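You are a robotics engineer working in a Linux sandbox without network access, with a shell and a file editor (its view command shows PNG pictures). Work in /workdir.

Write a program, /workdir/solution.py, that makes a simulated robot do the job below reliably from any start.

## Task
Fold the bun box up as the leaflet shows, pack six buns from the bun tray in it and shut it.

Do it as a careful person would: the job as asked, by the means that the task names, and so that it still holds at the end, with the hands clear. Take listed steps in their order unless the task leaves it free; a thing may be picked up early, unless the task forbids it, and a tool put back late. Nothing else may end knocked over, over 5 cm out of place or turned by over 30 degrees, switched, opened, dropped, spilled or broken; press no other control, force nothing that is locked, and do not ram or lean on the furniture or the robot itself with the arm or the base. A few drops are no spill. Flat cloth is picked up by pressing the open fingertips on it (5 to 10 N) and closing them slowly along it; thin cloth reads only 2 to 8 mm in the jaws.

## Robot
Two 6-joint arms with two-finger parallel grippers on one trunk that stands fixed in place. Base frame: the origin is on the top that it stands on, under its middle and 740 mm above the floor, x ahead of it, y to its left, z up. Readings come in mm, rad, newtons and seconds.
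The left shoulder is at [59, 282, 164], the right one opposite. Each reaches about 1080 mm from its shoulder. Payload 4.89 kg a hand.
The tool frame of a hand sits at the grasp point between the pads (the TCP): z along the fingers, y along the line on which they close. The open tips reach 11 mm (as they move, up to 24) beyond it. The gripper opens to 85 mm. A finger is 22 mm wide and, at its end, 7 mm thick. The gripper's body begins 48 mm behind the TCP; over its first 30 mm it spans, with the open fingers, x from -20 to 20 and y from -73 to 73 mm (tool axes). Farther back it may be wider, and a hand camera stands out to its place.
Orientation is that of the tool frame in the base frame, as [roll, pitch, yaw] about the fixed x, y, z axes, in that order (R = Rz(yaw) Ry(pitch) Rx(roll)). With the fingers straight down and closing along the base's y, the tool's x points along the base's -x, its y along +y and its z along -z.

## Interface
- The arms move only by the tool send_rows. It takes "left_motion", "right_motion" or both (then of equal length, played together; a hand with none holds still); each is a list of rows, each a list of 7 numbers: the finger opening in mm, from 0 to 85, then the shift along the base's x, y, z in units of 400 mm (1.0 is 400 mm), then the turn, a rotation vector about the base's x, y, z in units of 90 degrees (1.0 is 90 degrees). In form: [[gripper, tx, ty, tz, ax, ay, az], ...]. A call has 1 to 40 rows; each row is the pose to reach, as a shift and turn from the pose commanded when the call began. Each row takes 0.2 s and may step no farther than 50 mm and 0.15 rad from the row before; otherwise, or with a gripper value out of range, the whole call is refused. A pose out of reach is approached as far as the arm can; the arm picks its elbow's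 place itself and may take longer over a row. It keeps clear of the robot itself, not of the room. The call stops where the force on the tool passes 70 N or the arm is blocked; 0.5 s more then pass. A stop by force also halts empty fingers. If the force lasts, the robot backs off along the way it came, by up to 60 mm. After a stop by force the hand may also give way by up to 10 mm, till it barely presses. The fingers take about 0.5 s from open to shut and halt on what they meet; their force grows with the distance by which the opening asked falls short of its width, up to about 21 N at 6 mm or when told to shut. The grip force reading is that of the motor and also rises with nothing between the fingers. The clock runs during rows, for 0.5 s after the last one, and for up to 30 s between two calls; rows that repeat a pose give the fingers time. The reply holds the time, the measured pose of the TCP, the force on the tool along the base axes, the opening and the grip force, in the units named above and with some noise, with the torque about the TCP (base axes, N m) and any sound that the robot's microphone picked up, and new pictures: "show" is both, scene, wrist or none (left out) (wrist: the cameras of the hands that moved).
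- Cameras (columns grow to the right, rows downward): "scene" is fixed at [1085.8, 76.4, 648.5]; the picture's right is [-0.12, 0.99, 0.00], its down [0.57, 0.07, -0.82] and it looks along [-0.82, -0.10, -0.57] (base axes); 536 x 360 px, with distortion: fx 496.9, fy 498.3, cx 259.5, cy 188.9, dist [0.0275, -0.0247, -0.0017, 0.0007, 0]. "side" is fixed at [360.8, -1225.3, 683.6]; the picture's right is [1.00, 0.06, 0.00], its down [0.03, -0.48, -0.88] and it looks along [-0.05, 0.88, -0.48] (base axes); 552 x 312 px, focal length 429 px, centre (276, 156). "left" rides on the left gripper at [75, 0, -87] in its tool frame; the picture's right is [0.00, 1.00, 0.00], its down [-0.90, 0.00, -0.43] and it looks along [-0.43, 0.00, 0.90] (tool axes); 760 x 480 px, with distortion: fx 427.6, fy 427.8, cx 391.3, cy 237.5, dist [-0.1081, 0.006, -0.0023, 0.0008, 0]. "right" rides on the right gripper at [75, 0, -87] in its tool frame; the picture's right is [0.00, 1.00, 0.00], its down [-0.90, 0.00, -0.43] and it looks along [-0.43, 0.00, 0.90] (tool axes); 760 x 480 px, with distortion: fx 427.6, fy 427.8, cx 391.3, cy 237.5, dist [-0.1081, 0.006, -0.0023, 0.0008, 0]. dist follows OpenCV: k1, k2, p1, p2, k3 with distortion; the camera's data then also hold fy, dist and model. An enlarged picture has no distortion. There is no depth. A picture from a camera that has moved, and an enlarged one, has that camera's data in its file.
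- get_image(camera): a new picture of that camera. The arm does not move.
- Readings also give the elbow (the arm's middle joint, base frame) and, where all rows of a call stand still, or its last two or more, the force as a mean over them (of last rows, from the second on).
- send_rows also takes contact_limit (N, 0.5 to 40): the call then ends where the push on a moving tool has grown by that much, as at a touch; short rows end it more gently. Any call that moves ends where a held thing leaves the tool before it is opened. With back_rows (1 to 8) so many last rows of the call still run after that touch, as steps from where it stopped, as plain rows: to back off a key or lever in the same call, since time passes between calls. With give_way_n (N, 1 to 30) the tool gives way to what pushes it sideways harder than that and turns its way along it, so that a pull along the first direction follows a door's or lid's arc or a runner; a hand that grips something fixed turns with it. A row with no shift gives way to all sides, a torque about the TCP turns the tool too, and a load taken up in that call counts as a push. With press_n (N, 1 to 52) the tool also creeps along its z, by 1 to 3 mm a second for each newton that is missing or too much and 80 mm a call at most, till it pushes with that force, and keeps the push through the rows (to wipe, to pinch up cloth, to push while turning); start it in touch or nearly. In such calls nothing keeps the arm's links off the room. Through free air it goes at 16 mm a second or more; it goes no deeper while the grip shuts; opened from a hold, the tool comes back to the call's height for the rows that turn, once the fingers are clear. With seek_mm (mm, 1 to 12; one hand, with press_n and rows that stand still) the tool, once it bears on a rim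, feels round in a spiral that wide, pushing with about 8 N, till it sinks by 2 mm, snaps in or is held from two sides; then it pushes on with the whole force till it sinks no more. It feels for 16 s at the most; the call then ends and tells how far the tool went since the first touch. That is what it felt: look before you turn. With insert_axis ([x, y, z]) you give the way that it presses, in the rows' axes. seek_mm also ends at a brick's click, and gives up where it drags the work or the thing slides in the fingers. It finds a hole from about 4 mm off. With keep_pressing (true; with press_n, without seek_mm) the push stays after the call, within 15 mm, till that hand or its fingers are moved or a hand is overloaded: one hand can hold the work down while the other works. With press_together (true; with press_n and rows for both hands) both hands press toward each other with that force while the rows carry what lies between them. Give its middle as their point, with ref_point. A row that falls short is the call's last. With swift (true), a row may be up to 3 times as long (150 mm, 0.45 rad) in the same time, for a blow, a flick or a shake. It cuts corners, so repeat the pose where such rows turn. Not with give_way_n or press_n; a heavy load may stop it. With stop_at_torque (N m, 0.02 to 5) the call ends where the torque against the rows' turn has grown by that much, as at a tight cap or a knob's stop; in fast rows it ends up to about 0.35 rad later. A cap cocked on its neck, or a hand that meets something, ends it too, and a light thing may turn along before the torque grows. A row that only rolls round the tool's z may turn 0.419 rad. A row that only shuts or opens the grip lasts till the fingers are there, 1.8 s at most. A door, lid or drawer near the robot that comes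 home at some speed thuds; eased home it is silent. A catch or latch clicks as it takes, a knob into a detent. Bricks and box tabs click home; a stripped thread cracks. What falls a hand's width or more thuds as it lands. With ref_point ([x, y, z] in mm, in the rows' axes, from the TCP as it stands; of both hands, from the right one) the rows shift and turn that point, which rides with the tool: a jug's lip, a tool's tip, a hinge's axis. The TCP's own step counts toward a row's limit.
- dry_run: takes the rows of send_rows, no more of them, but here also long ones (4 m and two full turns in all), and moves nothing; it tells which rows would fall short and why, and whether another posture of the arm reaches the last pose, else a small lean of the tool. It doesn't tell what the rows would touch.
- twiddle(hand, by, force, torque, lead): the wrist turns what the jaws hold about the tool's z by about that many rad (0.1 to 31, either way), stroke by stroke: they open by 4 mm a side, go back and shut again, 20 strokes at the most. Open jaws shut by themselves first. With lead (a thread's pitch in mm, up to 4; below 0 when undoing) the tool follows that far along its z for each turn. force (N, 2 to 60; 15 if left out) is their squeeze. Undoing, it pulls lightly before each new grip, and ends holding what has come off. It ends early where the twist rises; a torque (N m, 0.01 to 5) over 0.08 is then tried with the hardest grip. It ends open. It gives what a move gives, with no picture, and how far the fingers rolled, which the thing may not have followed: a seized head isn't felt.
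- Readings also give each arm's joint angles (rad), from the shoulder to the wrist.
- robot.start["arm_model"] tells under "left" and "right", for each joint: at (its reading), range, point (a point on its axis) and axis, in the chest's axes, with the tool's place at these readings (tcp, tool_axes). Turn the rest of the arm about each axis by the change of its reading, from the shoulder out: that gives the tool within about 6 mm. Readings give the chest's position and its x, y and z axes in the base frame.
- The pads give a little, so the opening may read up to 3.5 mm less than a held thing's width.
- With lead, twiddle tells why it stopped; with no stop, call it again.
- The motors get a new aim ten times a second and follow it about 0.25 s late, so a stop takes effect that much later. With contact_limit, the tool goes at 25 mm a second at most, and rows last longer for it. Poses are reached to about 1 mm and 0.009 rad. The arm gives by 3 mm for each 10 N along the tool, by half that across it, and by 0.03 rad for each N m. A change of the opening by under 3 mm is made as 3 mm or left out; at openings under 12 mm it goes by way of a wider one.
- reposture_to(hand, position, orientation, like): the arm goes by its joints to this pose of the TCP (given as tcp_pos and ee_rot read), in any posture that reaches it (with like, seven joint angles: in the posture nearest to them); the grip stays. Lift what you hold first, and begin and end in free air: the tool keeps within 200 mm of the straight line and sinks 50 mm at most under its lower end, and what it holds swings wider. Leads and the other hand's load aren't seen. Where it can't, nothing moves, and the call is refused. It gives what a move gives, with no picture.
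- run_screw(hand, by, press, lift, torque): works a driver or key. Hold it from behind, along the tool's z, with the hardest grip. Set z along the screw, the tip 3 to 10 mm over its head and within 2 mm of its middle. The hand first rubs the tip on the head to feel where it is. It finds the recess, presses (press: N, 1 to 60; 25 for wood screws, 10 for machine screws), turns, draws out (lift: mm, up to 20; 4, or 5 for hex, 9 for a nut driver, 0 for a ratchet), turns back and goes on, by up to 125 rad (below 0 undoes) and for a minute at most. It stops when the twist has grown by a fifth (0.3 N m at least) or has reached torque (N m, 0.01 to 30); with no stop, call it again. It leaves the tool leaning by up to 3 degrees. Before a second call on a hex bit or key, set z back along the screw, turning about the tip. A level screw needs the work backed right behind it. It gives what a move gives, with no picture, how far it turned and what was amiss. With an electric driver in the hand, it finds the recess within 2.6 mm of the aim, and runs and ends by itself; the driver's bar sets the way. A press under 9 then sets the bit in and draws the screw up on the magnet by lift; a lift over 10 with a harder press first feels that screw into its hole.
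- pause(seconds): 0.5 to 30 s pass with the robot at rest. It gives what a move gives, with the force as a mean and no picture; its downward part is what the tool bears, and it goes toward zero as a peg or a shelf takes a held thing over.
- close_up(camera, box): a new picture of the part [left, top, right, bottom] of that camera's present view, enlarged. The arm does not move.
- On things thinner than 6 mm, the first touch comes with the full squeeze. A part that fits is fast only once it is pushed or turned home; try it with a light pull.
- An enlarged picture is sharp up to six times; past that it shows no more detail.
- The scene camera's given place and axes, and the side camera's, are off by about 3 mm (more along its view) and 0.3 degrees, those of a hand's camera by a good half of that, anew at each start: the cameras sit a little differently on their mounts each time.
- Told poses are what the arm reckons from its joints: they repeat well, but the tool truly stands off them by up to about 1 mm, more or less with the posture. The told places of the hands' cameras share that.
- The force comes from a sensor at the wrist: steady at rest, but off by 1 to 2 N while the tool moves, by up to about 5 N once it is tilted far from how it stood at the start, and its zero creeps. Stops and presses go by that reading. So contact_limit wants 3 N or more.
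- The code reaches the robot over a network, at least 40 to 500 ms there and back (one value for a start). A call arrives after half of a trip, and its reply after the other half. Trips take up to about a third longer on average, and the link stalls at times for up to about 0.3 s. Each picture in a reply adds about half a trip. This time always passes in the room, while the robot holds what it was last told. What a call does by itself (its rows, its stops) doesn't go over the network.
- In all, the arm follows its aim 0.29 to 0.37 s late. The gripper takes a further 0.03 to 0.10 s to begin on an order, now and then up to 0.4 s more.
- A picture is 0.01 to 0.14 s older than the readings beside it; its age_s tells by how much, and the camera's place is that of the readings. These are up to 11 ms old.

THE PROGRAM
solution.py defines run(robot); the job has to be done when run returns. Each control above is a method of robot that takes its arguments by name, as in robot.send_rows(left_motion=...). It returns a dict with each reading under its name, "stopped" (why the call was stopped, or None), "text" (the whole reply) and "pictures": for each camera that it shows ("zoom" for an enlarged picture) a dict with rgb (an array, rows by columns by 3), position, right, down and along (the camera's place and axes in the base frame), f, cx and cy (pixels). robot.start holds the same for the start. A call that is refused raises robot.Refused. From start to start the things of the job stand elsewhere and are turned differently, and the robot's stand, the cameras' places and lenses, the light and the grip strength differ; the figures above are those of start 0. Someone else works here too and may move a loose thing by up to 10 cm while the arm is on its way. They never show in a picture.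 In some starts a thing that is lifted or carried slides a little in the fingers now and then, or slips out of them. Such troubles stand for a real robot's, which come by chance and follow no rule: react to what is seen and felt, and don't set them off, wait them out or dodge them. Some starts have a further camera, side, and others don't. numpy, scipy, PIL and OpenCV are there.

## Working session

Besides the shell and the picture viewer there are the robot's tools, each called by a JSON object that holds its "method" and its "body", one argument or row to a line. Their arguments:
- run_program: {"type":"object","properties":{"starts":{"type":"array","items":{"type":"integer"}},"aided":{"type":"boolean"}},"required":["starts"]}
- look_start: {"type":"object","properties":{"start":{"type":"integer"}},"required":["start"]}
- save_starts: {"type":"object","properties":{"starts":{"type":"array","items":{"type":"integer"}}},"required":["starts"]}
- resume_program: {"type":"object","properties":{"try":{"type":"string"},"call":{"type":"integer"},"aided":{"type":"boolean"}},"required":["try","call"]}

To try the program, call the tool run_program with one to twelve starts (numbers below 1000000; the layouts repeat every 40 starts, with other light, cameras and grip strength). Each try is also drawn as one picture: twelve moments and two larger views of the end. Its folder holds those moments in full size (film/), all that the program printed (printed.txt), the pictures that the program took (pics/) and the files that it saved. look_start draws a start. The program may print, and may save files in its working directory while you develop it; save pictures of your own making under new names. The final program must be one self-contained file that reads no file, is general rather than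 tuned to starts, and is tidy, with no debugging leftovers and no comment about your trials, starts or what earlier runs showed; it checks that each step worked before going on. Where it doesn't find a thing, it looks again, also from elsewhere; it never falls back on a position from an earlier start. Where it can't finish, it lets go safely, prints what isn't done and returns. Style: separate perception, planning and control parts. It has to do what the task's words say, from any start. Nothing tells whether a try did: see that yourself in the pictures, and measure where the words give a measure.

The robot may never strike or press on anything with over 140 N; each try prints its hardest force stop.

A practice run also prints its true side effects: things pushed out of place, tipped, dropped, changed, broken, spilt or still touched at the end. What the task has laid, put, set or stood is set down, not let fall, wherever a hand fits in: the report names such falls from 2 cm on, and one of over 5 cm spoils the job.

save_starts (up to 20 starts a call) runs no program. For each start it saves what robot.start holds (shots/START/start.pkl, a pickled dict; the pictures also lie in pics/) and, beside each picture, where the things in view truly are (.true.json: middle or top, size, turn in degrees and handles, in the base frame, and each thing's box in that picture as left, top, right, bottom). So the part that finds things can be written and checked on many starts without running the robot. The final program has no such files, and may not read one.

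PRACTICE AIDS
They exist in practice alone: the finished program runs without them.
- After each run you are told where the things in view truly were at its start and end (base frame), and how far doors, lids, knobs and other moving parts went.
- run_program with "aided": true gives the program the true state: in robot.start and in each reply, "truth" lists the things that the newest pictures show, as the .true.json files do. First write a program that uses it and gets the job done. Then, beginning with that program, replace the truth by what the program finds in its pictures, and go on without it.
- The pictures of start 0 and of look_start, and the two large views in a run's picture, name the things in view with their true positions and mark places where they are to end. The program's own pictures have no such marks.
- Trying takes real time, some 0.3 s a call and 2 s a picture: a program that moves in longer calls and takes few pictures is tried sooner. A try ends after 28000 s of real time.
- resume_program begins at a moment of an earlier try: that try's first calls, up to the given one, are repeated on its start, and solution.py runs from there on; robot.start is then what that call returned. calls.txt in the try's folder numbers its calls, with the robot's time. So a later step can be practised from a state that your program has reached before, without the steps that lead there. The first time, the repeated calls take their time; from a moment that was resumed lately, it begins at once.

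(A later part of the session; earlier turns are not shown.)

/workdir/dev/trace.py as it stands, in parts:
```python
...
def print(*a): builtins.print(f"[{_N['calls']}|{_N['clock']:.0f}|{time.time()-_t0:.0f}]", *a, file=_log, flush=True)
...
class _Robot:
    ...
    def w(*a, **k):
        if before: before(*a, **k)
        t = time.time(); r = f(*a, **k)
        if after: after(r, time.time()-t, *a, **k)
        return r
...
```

{"method": "run_program", "body": {
  "starts": [244,261,245,268,264,241,259,249],
  "aided": true
}}

```text
start 244: the program ran to its end; ended at 524 s after 314 calls; force stops 0; side effects: bun was dropped, not set down; bun was let fall 7 cm into its place; picture: runs/062_start244/film.png
truly, at the start (base frame, mm): bun box middle [113.0, -94.0, 2.0], turned 51.0 degrees; bun middle [335.0, 164.0, 18.0], turned -114.0 degrees; bun box inside top [112.0, -93.0, 3.0], turned 51.0 degrees; bun middle [500.0, 92.0, 18.0], turned 154.0 degrees; bun middle [299.0, 81.0, 18.0], turned -47.0 degrees; bun middle [464.0, 9.0, 18.0], turned -139.0 degrees; bun middle [381.0, 45.0, 18.0], turned 87.0 degrees; bun middle [417.0, 128.0, 18.0], turned 20.0 degrees; bun tray middle [399.0, 87.0, 6.0], turned -114.0 degrees; spelt name plate middle [753.0, 583.0, 28.0], turned 45.0 degrees; bun box right front ear middle [269.0, -60.0, 2.0], turned to -0.0 degrees (shut 90.0, open 0.0); wheat name plate middle [714.0, 622.0, 28.0], turned 45.0 degrees
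truly, at the end (base frame, mm): bun box middle [113.0, -94.0, 2.0], turned 51.0 degrees; bun middle [463.0, 11.0, 18.0], turned -136.0 degrees; bun box inside top [112.0, -93.0, 3.0], turned 51.0 degrees; bun middle [381.0, 48.0, 18.0], turned 84.0 degrees; bun middle [296.0, 86.0, 18.0], turned -22.0 degrees; bun middle [412.0, 132.0, 18.0], turned 28.0 degrees; bun middle [331.0, 164.0, 18.0], turned -113.0 degrees; bun middle [469.0, 81.0, 18.0], turned 159.0 degrees; bun tray middle [399.0, 87.0, 6.0], turned -114.0 degrees; bun box right front ear middle [269.0, -60.0, 2.0], turned to -0.0 degrees (shut 90.0, open 0.0); wheat name plate middle [714.0, 622.0, 28.0], turned 45.0 degrees
truly, parts that move: bun box right front ear turns from 90 (shut) to 0 (open) degrees: -0 at the start, -0 to -0 on the way, -0 at the end; bun box inner wall turns from 90 (shut) to 0 (open) degrees: -0 at the start, -0 to -0 on the way, -0 at the end; bun box wall top turns from 90 (shut) to 0 (open) degrees: -0 at the start, -0 to -0 on the way, -0 at the end; bun box front wall turns from 90 (shut) to 0 (open) degrees: -0 at the start, -0 to -0 on the way, -0 at the end; bun box right side turns from 90 (shut) to 0 (open) degrees: 0 at the start, 0 to 0 on the way, 0 at the end; bun box right back ear turns from 90 (shut) to 0 (open) degrees: 0 at the start, 0 to 0 on the way, 0 at the end; bun box back wall turns from 90 (shut) to 0 (open) degrees: -0 at the start, -0 to -0 on the way, -0 at the end; bun box right lid wing turns from 90 (shut) to 0 (open) degrees: 0 at the start, 0 to 0 on the way, 0 at the end

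start 261: the program ran to its end; ended at 623 s after 317 calls; force stops 0; side effects: none; picture: runs/062_start261/film.png
truly, at the start (base frame, mm): bun box middle [267.0, -155.0, 2.0], turned 34.0 degrees; bun middle [499.0, 47.0, 18.0], turned 49.0 degrees; bun box inside top [266.0, -154.0, 3.0], turned 34.0 degrees; bun middle [526.0, 133.0, 18.0], turned -177.0 degrees; bun middle [441.0, 161.0, 18.0], turned 116.0 degrees; bun middle [468.0, 246.0, 18.0], turned -110.0 degrees; bun middle [554.0, 219.0, 18.0], turned -43.0 degrees; bun middle [413.0, 75.0, 18.0], turned -18.0 degrees; bun box right front ear middle [426.0, -168.0, 2.0], turned to -0.0 degrees (shut 90.0, open 0.0); bun tray middle [483.0, 147.0, 6.0], turned -18.0 degrees; bun box right side middle [370.0, -85.0, 2.0], turned to 0.0 degrees (shut 90.0, open 0.0); bun box inner wall middle [355.0, -285.0, 2.0], turned to -0.0 degrees (shut 90.0, open 0.0); bun box wall top middle [339.0, -262.0, 2.0], turned to -0.0 degrees (shut 90.0, open 0.0); bun box front wall middle [323.0, -238.0, 2.0], turned to -0.0 degrees (shut 90.0, open 0.0); bun box right back ear middle [314.0, -3.0, 2.0], turned to 0.0 degrees (shut 90.0, open 0.0); bun box back wall middle [211.0, -73.0, 2.0], turned to -0.0 degrees (shut 90.0, open 0.0)
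truly, at the end (base frame, mm): bun box middle [267.0, -155.0, 2.0], turned 34.0 degrees; bun middle [552.0, 222.0, 18.0], turned -34.0 degrees; bun box inside top [266.0, -154.0, 3.0], turned 34.0 degrees; bun middle [526.0, 133.0, 18.0], turned -173.0 degrees; bun middle [497.0, 47.0, 18.0], turned 51.0 degrees; bun middle [468.0, 250.0, 18.0], turned -103.0 degrees; bun middle [440.0, 162.0, 18.0], turned 123.0 degrees; bun middle [412.0, 77.0, 18.0], turned -21.0 degrees; bun box right front ear middle [426.0, -168.0, 2.0], turned to -0.0 degrees (shut 90.0, open 0.0); bun tray middle [484.0, 147.0, 6.0], turned -18.0 degrees; bun box right side middle [370.0, -85.0, 2.0], turned to 0.0 degrees (shut 90.0, open 0.0); bun box inner wall middle [355.0, -285.0, 2.0], turned to -0.0 degrees (shut 90.0, open 0.0); bun box wall top middle [339.0, -262.0, 2.0], turned to -0.0 degrees (shut 90.0, open 0.0); bun box front wall middle [323.0, -238.0, 2.0], turned to -0.0 degrees (shut 90.0, open 0.0); bun box right back ear middle [314.0, -3.0, 2.0], turned to 0.0 degrees (shut 90.0, open 0.0); bun box back wall middle [211.0, -73.0, 2.0], turned to -0.0 degrees (shut 90.0, open 0.0)
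truly, parts that move: bun box right front ear turns from 90 (shut) to 0 (open) degrees: -0 at the start, -0 to -0 on the way, -0 at the end; bun box right side turns from 90 (shut) to 0 (open) degrees: 0 at the start, 0 to 0 on the way, 0 at the end; bun box inner wall turns from 90 (shut) to 0 (open) degrees: -0 at the start, -0 to -0 on the way, -0 at the end; bun box wall top turns from 90 (shut) to 0 (open) degrees: -0 at the start, -0 to -0 on the way, -0 at the end; bun box front wall turns from 90 (shut) to 0 (open) degrees: -0 at the start, -0 to -0 on the way, -0 at the end; bun box right back ear turns from 90 (shut) to 0 (open) degrees: 0 at the start, 0 to 0 on the way, 0 at the end; bun box back wall turns from 90 (shut) to 0 (open) degrees: -0 at the start, -0 to -0 on the way, -0 at the end; bun box right lid wing turns from 90 (shut) to 0 (open) degrees: 0 at the start, 0 to 0 on the way, 0 at the end

start 245: the program ran to its end; ended at 465 s after 262 calls; force stops 0; side effects: none; picture: runs/062_start245/film.png
truly, at the start (base frame, mm): bun box middle [143.0, -253.0, 2.0], turned 41.0 degrees; bun middle [267.0, 19.0, 18.0], turned -15.0 degrees; bun box inside top [142.0, -252.0, 3.0], turned 41.0 degrees; bun middle [315.0, 193.0, 18.0], turned -107.0 degrees; bun middle [402.0, 169.0, 18.0], turned -40.0 degrees; bun middle [291.0, 106.0, 18.0], turned 119.0 degrees; bun middle [354.0, -5.0, 18.0], turned 52.0 degrees; bun middle [378.0, 82.0, 18.0], turned -174.0 degrees; bun tray middle [334.0, 94.0, 6.0], turned -15.0 degrees
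truly, at the end (base frame, mm): bun box middle [143.0, -253.0, 2.0], turned 41.0 degrees; bun middle [399.0, 169.0, 18.0], turned -35.0 degrees; bun box inside top [142.0, -252.0, 3.0], turned 41.0 degrees; bun middle [354.0, -4.0, 18.0], turned 52.0 degrees; bun middle [315.0, 193.0, 18.0], turned -105.0 degrees; bun middle [353.0, 68.0, 18.0], turned 179.0 degrees; bun middle [290.0, 106.0, 18.0], turned 126.0 degrees; bun middle [266.0, 19.0, 18.0], turned -15.0 degrees; bun tray middle [334.0, 94.0, 6.0], turned -15.0 degrees
truly, parts that move: bun box right front ear turns from 90 (shut) to 0 (open) degrees: -0 at the start, -0 to -0 on the way, -0 at the end; bun box right back ear turns from 90 (shut) to 0 (open) degrees: 0 at the start, 0 to 0 on the way, 0 at the end; bun box right lid wing turns from 90 (shut) to 0 (open) degrees: 0 at the start, 0 to 0 on the way, 0 at the end; bun box right side turns from 90 (shut) to 0 (open) degrees: 0 at the start, 0 to 0 on the way, 0 at the end; bun box back wall turns from 90 (shut) to 0 (open) degrees: -0 at the start, -0 to -0 on the way, -0 at the end; bun box lid turns from 90 (shut) to 0 (open) degrees: -0 at the start, -0 to -0 on the way, -0 at the end; bun box front wall turns from 90 (shut) to 0 (open) degrees: -0 at the start, -0 to -0 on the way, -0 at the end; bun box lid flap turns from 90 (shut) to 0 (open) degrees: 0 at the start, 0 to 0 on the way, 0 at the end

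start 268: the program ran to its end; ended at 493 s after 290 calls; force stops 0; side effects: none; picture: runs/062_start268/film.png
truly, at the start (base frame, mm): bun box middle [91.0, -153.0, 2.0], turned 22.0 degrees; bun middle [317.0, 31.0, 18.0], turned 5.0 degrees; bun box inside top [90.0, -151.0, 3.0], turned 22.0 degrees; bun middle [391.0, 218.0, 18.0], turned -20.0 degrees; bun middle [302.0, 210.0, 18.0], turned -87.0 degrees; bun middle [399.0, 129.0, 18.0], turned -154.0 degrees; bun middle [407.0, 39.0, 18.0], turned 72.0 degrees; bun middle [309.0, 121.0, 18.0], turned 139.0 degrees; spelt name plate middle [753.0, 583.0, 28.0], turned 45.0 degrees; wheat name plate middle [714.0, 622.0, 28.0], turned 45.0 degrees; rye starter jar middle [661.0, 675.0, 49.0], turned 45.0 degrees; rye name plate middle [824.0, 654.0, 28.0], turned 45.0 degrees; bun tray middle [354.0, 125.0, 6.0], turned 5.0 degrees; barley name plate middle [785.0, 693.0, 28.0], turned 45.0 degrees; parts board middle [700.0, 707.0, 10.0], turned 45.0 degrees; wheat starter jar middle [594.0, 742.0, 49.0], turned 45.0 degrees
truly, at the end (base frame, mm): bun box middle [91.0, -153.0, 2.0], turned 22.0 degrees; bun middle [313.0, 31.0, 18.0], turned 20.0 degrees; bun box inside top [90.0, -151.0, 3.0], turned 22.0 degrees; bun middle [307.0, 122.0, 18.0], turned 144.0 degrees; bun middle [299.0, 212.0, 18.0], turned -78.0 degrees; bun middle [406.0, 38.0, 18.0], turned 76.0 degrees; bun middle [397.0, 129.0, 18.0], turned -149.0 degrees; bun middle [388.0, 218.0, 18.0], turned -14.0 degrees; spelt name plate middle [753.0, 583.0, 28.0], turned 45.0 degrees; wheat name plate middle [714.0, 622.0, 28.0], turned 45.0 degrees; rye starter jar middle [661.0, 675.0, 49.0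], turned 45.0 degrees; rye name plate middle [824.0, 654.0, 28.0], turned 45.0 degrees; bun tray middle [354.0, 125.0, 6.0], turned 5.0 degrees; barley name plate middle [785.0, 693.0, 28.0], turned 45.0 degrees; parts board middle [700.0, 707.0, 10.0], turned 45.0 degrees; wheat starter jar middle [594.0, 742.0, 49.0], turned 45.0 degrees
truly, parts that move: bun box right front ear turns from 90 (shut) to 0 (open) degrees: -0 at the start, -0 to -0 on the way, -0 at the end; bun box right side turns from 90 (shut) to 0 (open) degrees: 0 at the start, 0 to 0 on the way, 0 at the end; bun box right back ear turns from 90 (shut) to 0 (open) degrees: 0 at the start, 0 to 0 on the way, 0 at the end; bun box right lid wing turns from 90 (shut) to 0 (open) degrees: 0 at the start, 0 to 0 on the way, 0 at the end; bun box back wall turns from 90 (shut) to 0 (open) degrees: -0 at the start, -0 to -0 on the way, -0 at the end; bun box lid turns from 90 (shut) to 0 (open) degrees: 0 at the start, 0 to 0 on the way, 0 at the end; bun box front wall turns from 90 (shut) to 0 (open) degrees: -0 at the start, -0 to -0 on the way, -0 at the end; bun box lid flap turns from 90 (shut) to 0 (open) degrees: 0 at the start, 0 to 0 on the way, 0 at the end

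start 264: the program ran to its end; ended at 574 s after 286 calls; force stops 0; side effects: none; picture: runs/062_start264/film.png
truly, at the start (base frame, mm): bun box middle [85.0, -190.0, 2.0], turned 17.0 degrees; bun middle [259.0, 72.0, 18.0], turned -12.0 degrees; bun box inside top [85.0, -189.0, 3.0], turned 17.0 degrees; bun middle [418.0, 196.0, 18.0], turned -171.0 degrees; bun middle [436.0, 107.0, 18.0], turned -104.0 degrees; bun middle [330.0, 178.0, 18.0], turned 55.0 degrees; bun middle [348.0, 90.0, 18.0], turned 122.0 degrees; bun middle [242.0, 160.0, 18.0], turned -79.0 degrees; spelt name plate middle [753.0, 583.0, 28.0], turned 45.0 degrees; wheat name plate middle [714.0, 622.0, 28.0], turned 45.0 degrees; rye starter jar middle [661.0, 675.0, 49.0], turned 45.0 degrees; rye name plate middle [824.0, 654.0, 28.0], turned 45.0 degrees; barley name plate middle [785.0, 693.0, 28.0], turned 45.0 degrees; parts board middle [700.0, 707.0, 10.0], turned 45.0 degrees
truly, at the end (base frame, mm): bun box middle [85.0, -190.0, 2.0], turned 17.0 degrees; bun middle [435.0, 107.0, 18.0], turned -102.0 degrees; bun box inside top [85.0, -189.0, 3.0], turned 17.0 degrees; bun middle [347.0, 89.0, 18.0], turned 127.0 degrees; bun middle [260.0, 72.0, 18.0], turned -9.0 degrees; bun middle [419.0, 195.0, 18.0], turned -171.0 degrees; bun middle [329.0, 177.0, 18.0], turned 60.0 degrees; bun middle [244.0, 160.0, 18.0], turned -82.0 degrees; spelt name plate middle [753.0, 583.0, 28.0], turned 45.0 degrees; wheat name plate middle [714.0, 622.0, 28.0], turned 45.0 degrees; rye starter jar middle [661.0, 675.0, 49.0], turned 45.0 degrees; rye name plate middle [824.0, 654.0, 28.0], turned 45.0 degrees; parts board middle [700.0, 707.0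, 10.0], turned 45.0 degrees
truly, parts that move: bun box right front ear turns from 90 (shut) to 0 (open) degrees: -0 at the start, -0 to -0 on the way, -0 at the end; bun box right back ear turns from 90 (shut) to 0 (open) degrees: 0 at the start, 0 to 0 on the way, 0 at the end; bun box right lid wing turns from 90 (shut) to 0 (open) degrees: 0 at the start, 0 to 0 on the way, 0 at the end; bun box right side turns from 90 (shut) to 0 (open) degrees: 0 at the start, 0 to 0 on the way, 0 at the end; bun box lid turns from 90 (shut) to 0 (open) degrees: 0 at the start, 0 to 0 on the way, 0 at the end; bun box back wall turns from 90 (shut) to 0 (open) degrees: -0 at the start, -0 to -0 on the way, -0 at the end; bun box lid flap turns from 90 (shut) to 0 (open) degrees: 0 at the start, 0 to 0 on the way, 0 at the end; bun box left lid wing turns from 90 (shut) to 0 (open) degrees: 0 at the start, 0 to 0 on the way, 0 at the end

start 241: the program ran to its end; ended at 535 s after 309 calls; force stops 0; side effects: none; picture: runs/062_start241/film.png
truly, at the start (base frame, mm): bun box middle [35.0, -210.0, 2.0], turned 32.0 degrees; bun middle [234.0, 199.0, 18.0], turned -121.0 degrees; bun box inside top [34.0, -208.0, 3.0], turned 32.0 degrees; bun middle [225.0, -2.0, 18.0], turned 38.0 degrees; bun middle [269.0, 77.0, 18.0], turned 172.0 degrees; bun middle [146.0, 42.0, 18.0], turned -29.0 degrees; bun middle [312.0, 156.0, 18.0], turned -54.0 degrees; bun middle [190.0, 121.0, 18.0], turned 105.0 degrees
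truly, at the end (base frame, mm): bun box middle [35.0, -210.0, 2.0], turned 32.0 degrees; bun middle [284.0, 137.0, 18.0], turned -56.0 degrees; bun box inside top [34.0, -208.0, 3.0], turned 32.0 degrees; bun middle [268.0, 76.0, 18.0], turned 171.0 degrees; bun middle [224.0, 0.0, 18.0], turned 43.0 degrees; bun middle [233.0, 199.0, 18.0], turned -122.0 degrees; bun middle [188.0, 120.0, 18.0], turned 110.0 degrees; bun middle [144.0, 42.0, 18.0], turned -27.0 degrees
truly, parts that move: bun box right front ear turns from 90 (shut) to 0 (open) degrees: -0 at the start, -0 to -0 on the way, -0 at the end; bun box right back ear turns from 90 (shut) to 0 (open) degrees: 0 at the start, 0 to 0 on the way, 0 at the end; bun box right lid wing turns from 90 (shut) to 0 (open) degrees: 0 at the start, 0 to 0 on the way, 0 at the end; bun box right side turns from 90 (shut) to 0 (open) degrees: 0 at the start, 0 to 0 on the way, 0 at the end; bun box lid turns from 90 (shut) to 0 (open) degrees: 0 at the start, 0 to 0 on the way, 0 at the end; bun box back wall turns from 90 (shut) to 0 (open) degrees: -0 at the start, -0 to -0 on the way, -0 at the end; bun box lid flap turns from 90 (shut) to 0 (open) degrees: 0 at the start, 0 to 0 on the way, 0 at the end; bun box front wall turns from 90 (shut) to 0 (open) degrees: -0 at the start, -0 to -0 on the way, -0 at the end

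start 259: the program ran to its end; ended at 528 s after 289 calls; force stops 0; side effects: none; picture: runs/062_start259/film.png
truly, at the start (base frame, mm): bun box middle [110.0, -208.0, 2.0], turned 22.0 degrees; bun middle [440.0, 197.0, 18.0], turned 176.0 degrees; bun box inside top [109.0, -207.0, 3.0], turned 22.0 degrees; bun middle [298.0, 53.0, 18.0], turned 17.0 degrees; bun middle [383.0, 83.0, 18.0], turned -117.0 degrees; bun middle [354.0, 168.0, 18.0], turned -50.0 degrees; bun middle [469.0, 112.0, 18.0], turned 109.0 degrees; bun middle [269.0, 139.0, 18.0], turned 84.0 degrees; bun tray middle [369.0, 125.0, 6.0], turned 109.0 degrees; bun box right front ear middle [262.0, -255.0, 2.0], turned to -0.0 degrees (shut 90.0, open 0.0); bun box right side middle [225.0, -162.0, 2.0], turned to 0.0 degrees (shut 90.0, open 0.0); spelt name plate middle [753.0, 583.0, 28.0], turned 45.0 degrees; bun box right back ear middle [189.0, -70.0, 2.0], turned to 0.0 degrees (shut 90.0, open 0.0); wheat name plate middle [714.0, 622.0, 28.0], turned 45.0 degrees
truly, at the end (base frame, mm): bun box middle [110.0, -208.0, 2.0], turned 22.0 degrees; bun middle [467.0, 113.0, 18.0], turned 117.0 degrees; bun box inside top [109.0, -207.0, 3.0], turned 22.0 degrees; bun middle [382.0, 82.0, 18.0], turned -115.0 degrees; bun middle [298.0, 54.0, 18.0], turned 18.0 degrees; bun middle [440.0, 199.0, 18.0], turned -176.0 degrees; bun middle [354.0, 166.0, 18.0], turned -52.0 degrees; bun middle [270.0, 137.0, 18.0], turned 89.0 degrees; bun tray middle [369.0, 125.0, 6.0], turned 109.0 degrees; bun box right front ear middle [262.0, -255.0, 2.0], turned to -0.0 degrees (shut 90.0, open 0.0); bun box right side middle [225.0, -162.0, 2.0], turned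 to 0.0 degrees (shut 90.0, open 0.0); bun box right back ear middle [189.0, -70.0, 2.0], turned to 0.0 degrees (shut 90.0, open 0.0)
truly, parts that move: bun box right front ear turns from 90 (shut) to 0 (open) degrees: -0 at the start, -0 to -0 on the way, -0 at the end; bun box right side turns from 90 (shut) to 0 (open) degrees: 0 at the start, 0 to 0 on the way, 0 at the end; bun box right back ear turns from 90 (shut) to 0 (open) degrees: 0 at the start, 0 to 0 on the way, 0 at the end; bun box front wall turns from 90 (shut) to 0 (open) degrees: -0 at the start, -0 to -0 on the way, -0 at the end; bun box right lid wing turns from 90 (shut) to 0 (open) degrees: 0 at the start, 0 to 0 on the way, 0 at the end; bun box wall top turns from 90 (shut) to 0 (open) degrees: -0 at the start, -0 to -0 on the way, -0 at the end; bun box inner wall turns from 90 (shut) to 0 (open) degrees: -0 at the start, -0 to -0 on the way, -0 at the end; bun box lid turns from 90 (shut) to 0 (open) degrees: 0 at the start, 0 to 0 on the way, 0 at the end

start 249: the program ran to its end; ended at 584 s after 299 calls; force stops 0; side effects: bun was dropped, not set down; bun was let fall 7 cm into its place; picture: runs/062_start249/film.png
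truly, at the start (base frame, mm): bun box middle [84.0, -156.0, 2.0], turned 51.0 degrees; bun middle [474.0, 163.0, 18.0], turned -47.0 degrees; bun box inside top [82.0, -155.0, 3.0], turned 51.0 degrees; bun middle [406.0, -4.0, 18.0], turned 45.0 degrees; bun middle [357.0, 114.0, 18.0], turned 112.0 degrees; bun middle [391.0, 197.0, 18.0], turned -114.0 degrees; bun middle [323.0, 30.0, 18.0], turned -22.0 degrees; bun middle [440.0, 80.0, 18.0], turned 179.0 degrees; bun tray middle [399.0, 97.0, 6.0], turned -22.0 degrees; bun box right front ear middle [239.0, -121.0, 2.0], turned to -0.0 degrees (shut 90.0, open 0.0); spelt name plate middle [753.0, 583.0, 28.0], turned 45.0 degrees; wheat name plate middle [714.0, 622.0, 28.0], turned 45.0 degrees; bun box inner wall middle [206.0, -254.0, 2.0], turned to -0.0 degrees (shut 90.0, open 0.0); rye starter jar middle [661.0, 675.0, 49.0], turned 45.0 degrees; bun box wall top middle [184.0, -236.0, 2.0], turned to -0.0 degrees (shut 90.0, open 0.0)
truly, at the end (base frame, mm): bun box middle [84.0, -156.0, 2.0], turned 51.0 degrees; bun middle [475.0, 167.0, 18.0], turned -43.0 degrees; bun box inside top [82.0, -155.0, 3.0], turned 51.0 degrees; bun middle [440.0, 83.0, 18.0], turned 165.0 degrees; bun middle [405.0, 0.0, 18.0], turned 46.0 degrees; bun middle [389.0, 199.0, 18.0], turned -113.0 degrees; bun middle [353.0, 116.0, 18.0], turned 118.0 degrees; bun middle [319.0, 34.0, 18.0], turned -24.0 degrees; bun tray middle [399.0, 97.0, 6.0], turned -22.0 degrees; bun box right front ear middle [239.0, -121.0, 2.0], turned to -0.0 degrees (shut 90.0, open 0.0); spelt name plate middle [753.0, 583.0, 28.0], turned 45.0 degrees; wheat name plate middle [714.0, 622.0, 28.0], turned 45.0 degrees; bun box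 inner wall middle [206.0, -254.0, 2.0], turned to -0.0 degrees (shut 90.0, open 0.0); rye starter jar middle [661.0, 675.0, 49.0], turned 45.0 degrees; bun box wall top middle [184.0, -236.0, 2.0], turned to -0.0 degrees (shut 90.0, open 0.0)
truly, parts that move: bun box right front ear turns from 90 (shut) to 0 (open) degrees: -0 at the start, -0 to -0 on the way, -0 at the end; bun box inner wall turns from 90 (shut) to 0 (open) degrees: -0 at the start, -0 to -0 on the way, -0 at the end; bun box wall top turns from 90 (shut) to 0 (open) degrees: -0 at the start, -0 to -0 on the way, -0 at the end; bun box front wall turns from 90 (shut) to 0 (open) degrees: -0 at the start, -0 to -0 on the way, -0 at the end; bun box right side turns from 90 (shut) to 0 (open) degrees: 0 at the start, 0 to 0 on the way, 0 at the end; bun box right back ear turns from 90 (shut) to 0 (open) degrees: 0 at the start, 0 to 0 on the way, 0 at the end; bun box right lid wing turns from 90 (shut) to 0 (open) degrees: 0 at the start, 0 to 0 on the way, 0 at the end
```

```bash
cd /workdir; ./sum 062 | cut -c1-500; python3 - <<'E'
import glob,re,collections,numpy as np
F=[]
for d in sorted(glob.glob('/workdir/runs/062_start*')):
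    R=[l.split('BUNX')[1].split() for l in open(d+'/log.txt') if 'BUNX' in l]
    f=np.array([[[float(x) for x in w.split('/')] for w in r[5:]] for r in R])
    print(d[-3:],len(R),'notheld',sum(r[2]=='False' for r in R),'met',[r[4] for r in R if r[3]=='True'],'force pct',[np.percentile(f[:,k,1],(0,20,50,100)).round(1).tolist() for k in (0,2,3,4)],'extra calls',(f[:,-1,2]-5).astype(int).tolist())
E
for s in 244 249; do n=$(grep -m1 Trying runs/062_start$s/log.txt | sed -E 's/\[([0-9]+).*/\1/'); ./lg 062_start$s $((n-9)) $((n+3)) | cut -c1-150; done
```

```text
== start241 [309|535|1091] END 
== start244 [314|524|1048] END [Trying right hand: stopped in row 5 (right hand): held thing left tool; commanded pose is ]@113 [Trying right hand: stopped in row 4 (right hand): held thing left tool; commanded pose is ]@229
== start245 [262|465|894] END [Trying right hand: stopped in row 4 (right hand): held thing left tool; commanded pose is ]@102
== start249 [299|584|1096] END [Trying right hand: stopped in row 5 (right hand): held thing left tool; commanded pose is ]@103
== start259 [289|528|1100] END 
== start261 [317|623|1261] END 
== start264 [286|574|1101] END 
== start268 [290|493|963] END 
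241 30 notheld 5 met ['0.6', '0.2', '0.3'] force pct [[0.0, 0.7, 1.2, 2.9], [0.0, 0.2, 1.0, 2.3], [0.0, 0.5, 1.0, 1.7], [0.0, 0.6, 1.2, 2.0]] extra calls [4, 4, 4, 4, 4, 0, 1, 1, 1, 1, 0, 0, 0, 1, 0, 0, 0, 0, 1, 0, 0, 0, 1, 0, 1, 0, 0, 0, 0, 0]
244 28 notheld 5 met ['0.6', '0.1'] force pct [[0.0, 0.3, 1.2, 2.3], [0.0, 0.4, 1.0, 3.3], [0.0, 0.5, 0.9, 2.3], [0.0, 0.4, 1.1, 2.4]] extra calls [0, 0, 0, 0, 0, 0, 0, 0, 1, 0, 0, 1, 0, 1, 4, 4, 4, 4, 4, 0, 0, 0, 0, 0, 0, 0, 1, 0]
245 24 notheld 0 met ['1.3'] force pct [[0.3, 1.0, 1.2, 3.5], [0.2, 0.7, 0.9, 2.9], [0.5, 0.7, 1.0, 2.2], [0.5, 0.8, 1.2, 2.6]] extra calls [1, 2, 1, 1, 0, 1, 1, 0, 0, 1, 1, 0, 0, 1, 0, 0, 0, 3, 0, 1, 1, 1, 0, 1]
249 29 notheld 0 met [] force pct [[0.7, 1.0, 1.1, 1.9], [0.4, 0.6, 1.0, 5.3], [0.4, 0.7, 1.2, 2.1], [0.4, 0.7, 1.1, 1.5]] extra calls [0, 0, 0, 1, 0, 0, 1, 0, 1, 0, 0, 1, 1, 1, 0, 1, 1, 1, 1, 0, 1, 1, 0, 0, 1, 0, 1, 0, 0]
259 30 notheld 0 met [] force pct [[0.7, 1.0, 1.3, 2.4], [0.2, 0.7, 1.2, 1.8], [0.3, 0.7, 1.0, 1.7], [0.4, 0.8, 1.1, 1.7]] extra calls [1, 0, 1, 0, 0, 0, 1, 0, 0, 0, 0, 0, 0, 0, 0, 0, 0, 1, 0, 0, 1, 0, 0, 1, 0, 0, 0, 0, 0, 0]
261 30 notheld 0 met [] force pct [[0.4, 0.8, 1.4, 2.4], [0.5, 0.9, 1.1, 4.5], [0.0, 0.9, 1.1, 1.9], [0.5, 0.9, 1.2, 2.1]] extra calls [1, 0, 1, 4, 8, 1, 0, 0, 0, 1, 2, 1, 1, 0, 0, 0, 1, 0, 1, 1, 3, 0, 3, 1, 1, 1, 1, 0, 0, 1]
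264 30 notheld 0 met [] force pct [[0.7, 1.1, 1.4, 2.5], [0.7, 1.1, 1.4, 2.2], [0.4, 1.0, 1.3, 2.4], [0.7, 1.1, 1.5, 2.8]] extra calls [0, 1, 0, 0, 0, 0, 0, 0, 0, 0, 0, 0, 0, 0, 0, 0, 1, 0, 1, 0, 0, 0, 0, 0, 0, 1, 0, 1, 0, 0]
268 30 notheld 0 met ['1.5', '1.9'] force pct [[0.4, 0.8, 1.2, 2.4], [0.6, 0.9, 1.1, 2.2], [0.4, 0.9, 1.3, 2.3], [0.4, 1.1, 1.3, 2.1]] extra calls [0, 0, 1, 0, 0, 0, 0, 0, 0, 1, 0, 1, 1, 0, 0, 0, 0, 0, 0, 0, 0, 0, 0, 1, 0, 0, 0, 2, 0, 0]
104 travel r 5 [256.5 -37.4 124.6] F [0.1,0.1,0.0] g 70.0 0.0 
105 BUNS 3 of 6 [([297.0,81.0],2.0),([457.0,11.0],6.0),([377.0,47.0],4.1)]
106 lower r 7 [255.5 -34.1 34.1] F [-0.2,0.7,0.1] g 70.0 0.0 
107 grip r 3 [255.5 -34.1 34.5] F [-0.4,1.0,1.4] g 48.8 1.3 
108 lift r 4 [254.9 -33.9 99.7] F [-0.1,-0.1,-0.4] g 48.5 0.9 
109 _exp r 5 [255.2 -33.9 100.2] F [0.5,0.3,0.4] g 47.9 0.0 r5: the held thing left the tool 
113 Trying the right hand: r5: the held thing left the tool; the commanded pose is now the measured one
114 grip r 3 [255.2 -33.9 100.3] F [0.3,0.3,0.5] g 66.0 0.0 
115 _exp r 1 [256.6 -37.9 124.9] F [-0.2,0.7,-0.2] g 70.0 0.0 
116 BUNS 3 of 6 [([295.0,83.0],3.2),([457.0,11.0],6.0),([377.0,47.0],4.1)]
94 grip r 3 [407.4 -132.1 33.7] F [0.0,0.0,0.2] g 66.0 0.0 
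95 lift r 3 [407.3 -132.2 59.7] F [0.1,0.2,0.0] g 66.0 0.1 
96 lower r 4 [406.2 -128.6 33.7] F [0.2,0.2,0.0] g 70.1 0.0 
97 grip r 3 [406.3 -128.6 34.1] F [0.3,0.5,1.5] g 48.5 1.4 
98 lift r 4 [406.1 -128.9 100.8] F [-0.2,0.2,-0.5] g 48.7 0.7 
99 _exp r 5 [406.7 -128.3 100.2] F [-0.2,0.2,0.0] g 48.0 0.0 r5: the held thing left the tool 
103 Trying the right hand: r5: the held thing left the tool; the commanded pose is now the measured one
104 grip r 3 [406.7 -128.3 100.2] F [-0.1,0.1,0.4] g 66.0 0.0 
105 _exp r 2 [411.7 -133.6 124.7] F [0.0,0.0,0.2] g 70.1 0.1 
106 lift r 3 [411.5 -133.8 141.1] F [0.0,0.4,-0.2] g 70.1 0.1 
```

```bash
cd /workdir && ls && wc -l src/* && cat mk mkd && grep -n "BUN_GRIP" -r src
```

```text
__pycache__
dev
last
lg
mk
mkd
pics
runs
shots
solution.py
src
start0
sum
tmp
    93 src/00_head.py
    68 src/10_box.py
   184 src/20_arm.py
   220 src/30_view.py
   149 src/32_room.py
   175 src/40_room.py
   323 src/42_ways.py
   294 src/44_plan.py
   120 src/46_route.py
   154 src/50_arms.py
   184 src/52_skills.py
   435 src/60_job.py
  2399 total
#!/bin/bash
cd /workdir; cat "$@" > solution.py; python3 -m py_compile solution.py
#!/bin/bash
# dev build; optional: ./mkd TRY CALL  -> resume state from that try's log
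cd /workdir; cat src/*.py dev/trace.py > solution.py
if [ -n "$1" ]; then echo "RESUME = $(grep -h "STATE {'call': $2," runs/$1/log.txt | head -1 | sed 's/.*STATE //')" >> solution.py; tail -1 solution.py | cut -c1-150; fi
python3 -m py_compile solution.py
src/60_job.py:292:        self.arms.grip(hand, BUN_GRIP)
src/60_job.py:296:        return grip._replace(gap=BUN_GRIP)
src/60_job.py:300:        self.arms.grip(hand, BUN_GRIP + 9)
src/60_job.py:306:        down = around_bun(Pack.PLACES[place], choice.work.R)._replace(gap=BUN_GRIP)
src/52_skills.py:3:BUN_GRIP = 48  # the jaws' opening that holds a bun without denting it
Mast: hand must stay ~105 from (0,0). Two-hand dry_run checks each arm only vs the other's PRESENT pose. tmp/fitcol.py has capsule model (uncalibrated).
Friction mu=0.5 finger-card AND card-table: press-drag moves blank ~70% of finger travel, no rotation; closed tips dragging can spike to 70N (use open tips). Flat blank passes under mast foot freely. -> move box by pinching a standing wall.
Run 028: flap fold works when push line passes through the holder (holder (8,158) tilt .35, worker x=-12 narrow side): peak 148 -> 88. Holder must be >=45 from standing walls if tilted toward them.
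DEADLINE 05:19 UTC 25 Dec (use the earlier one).
```

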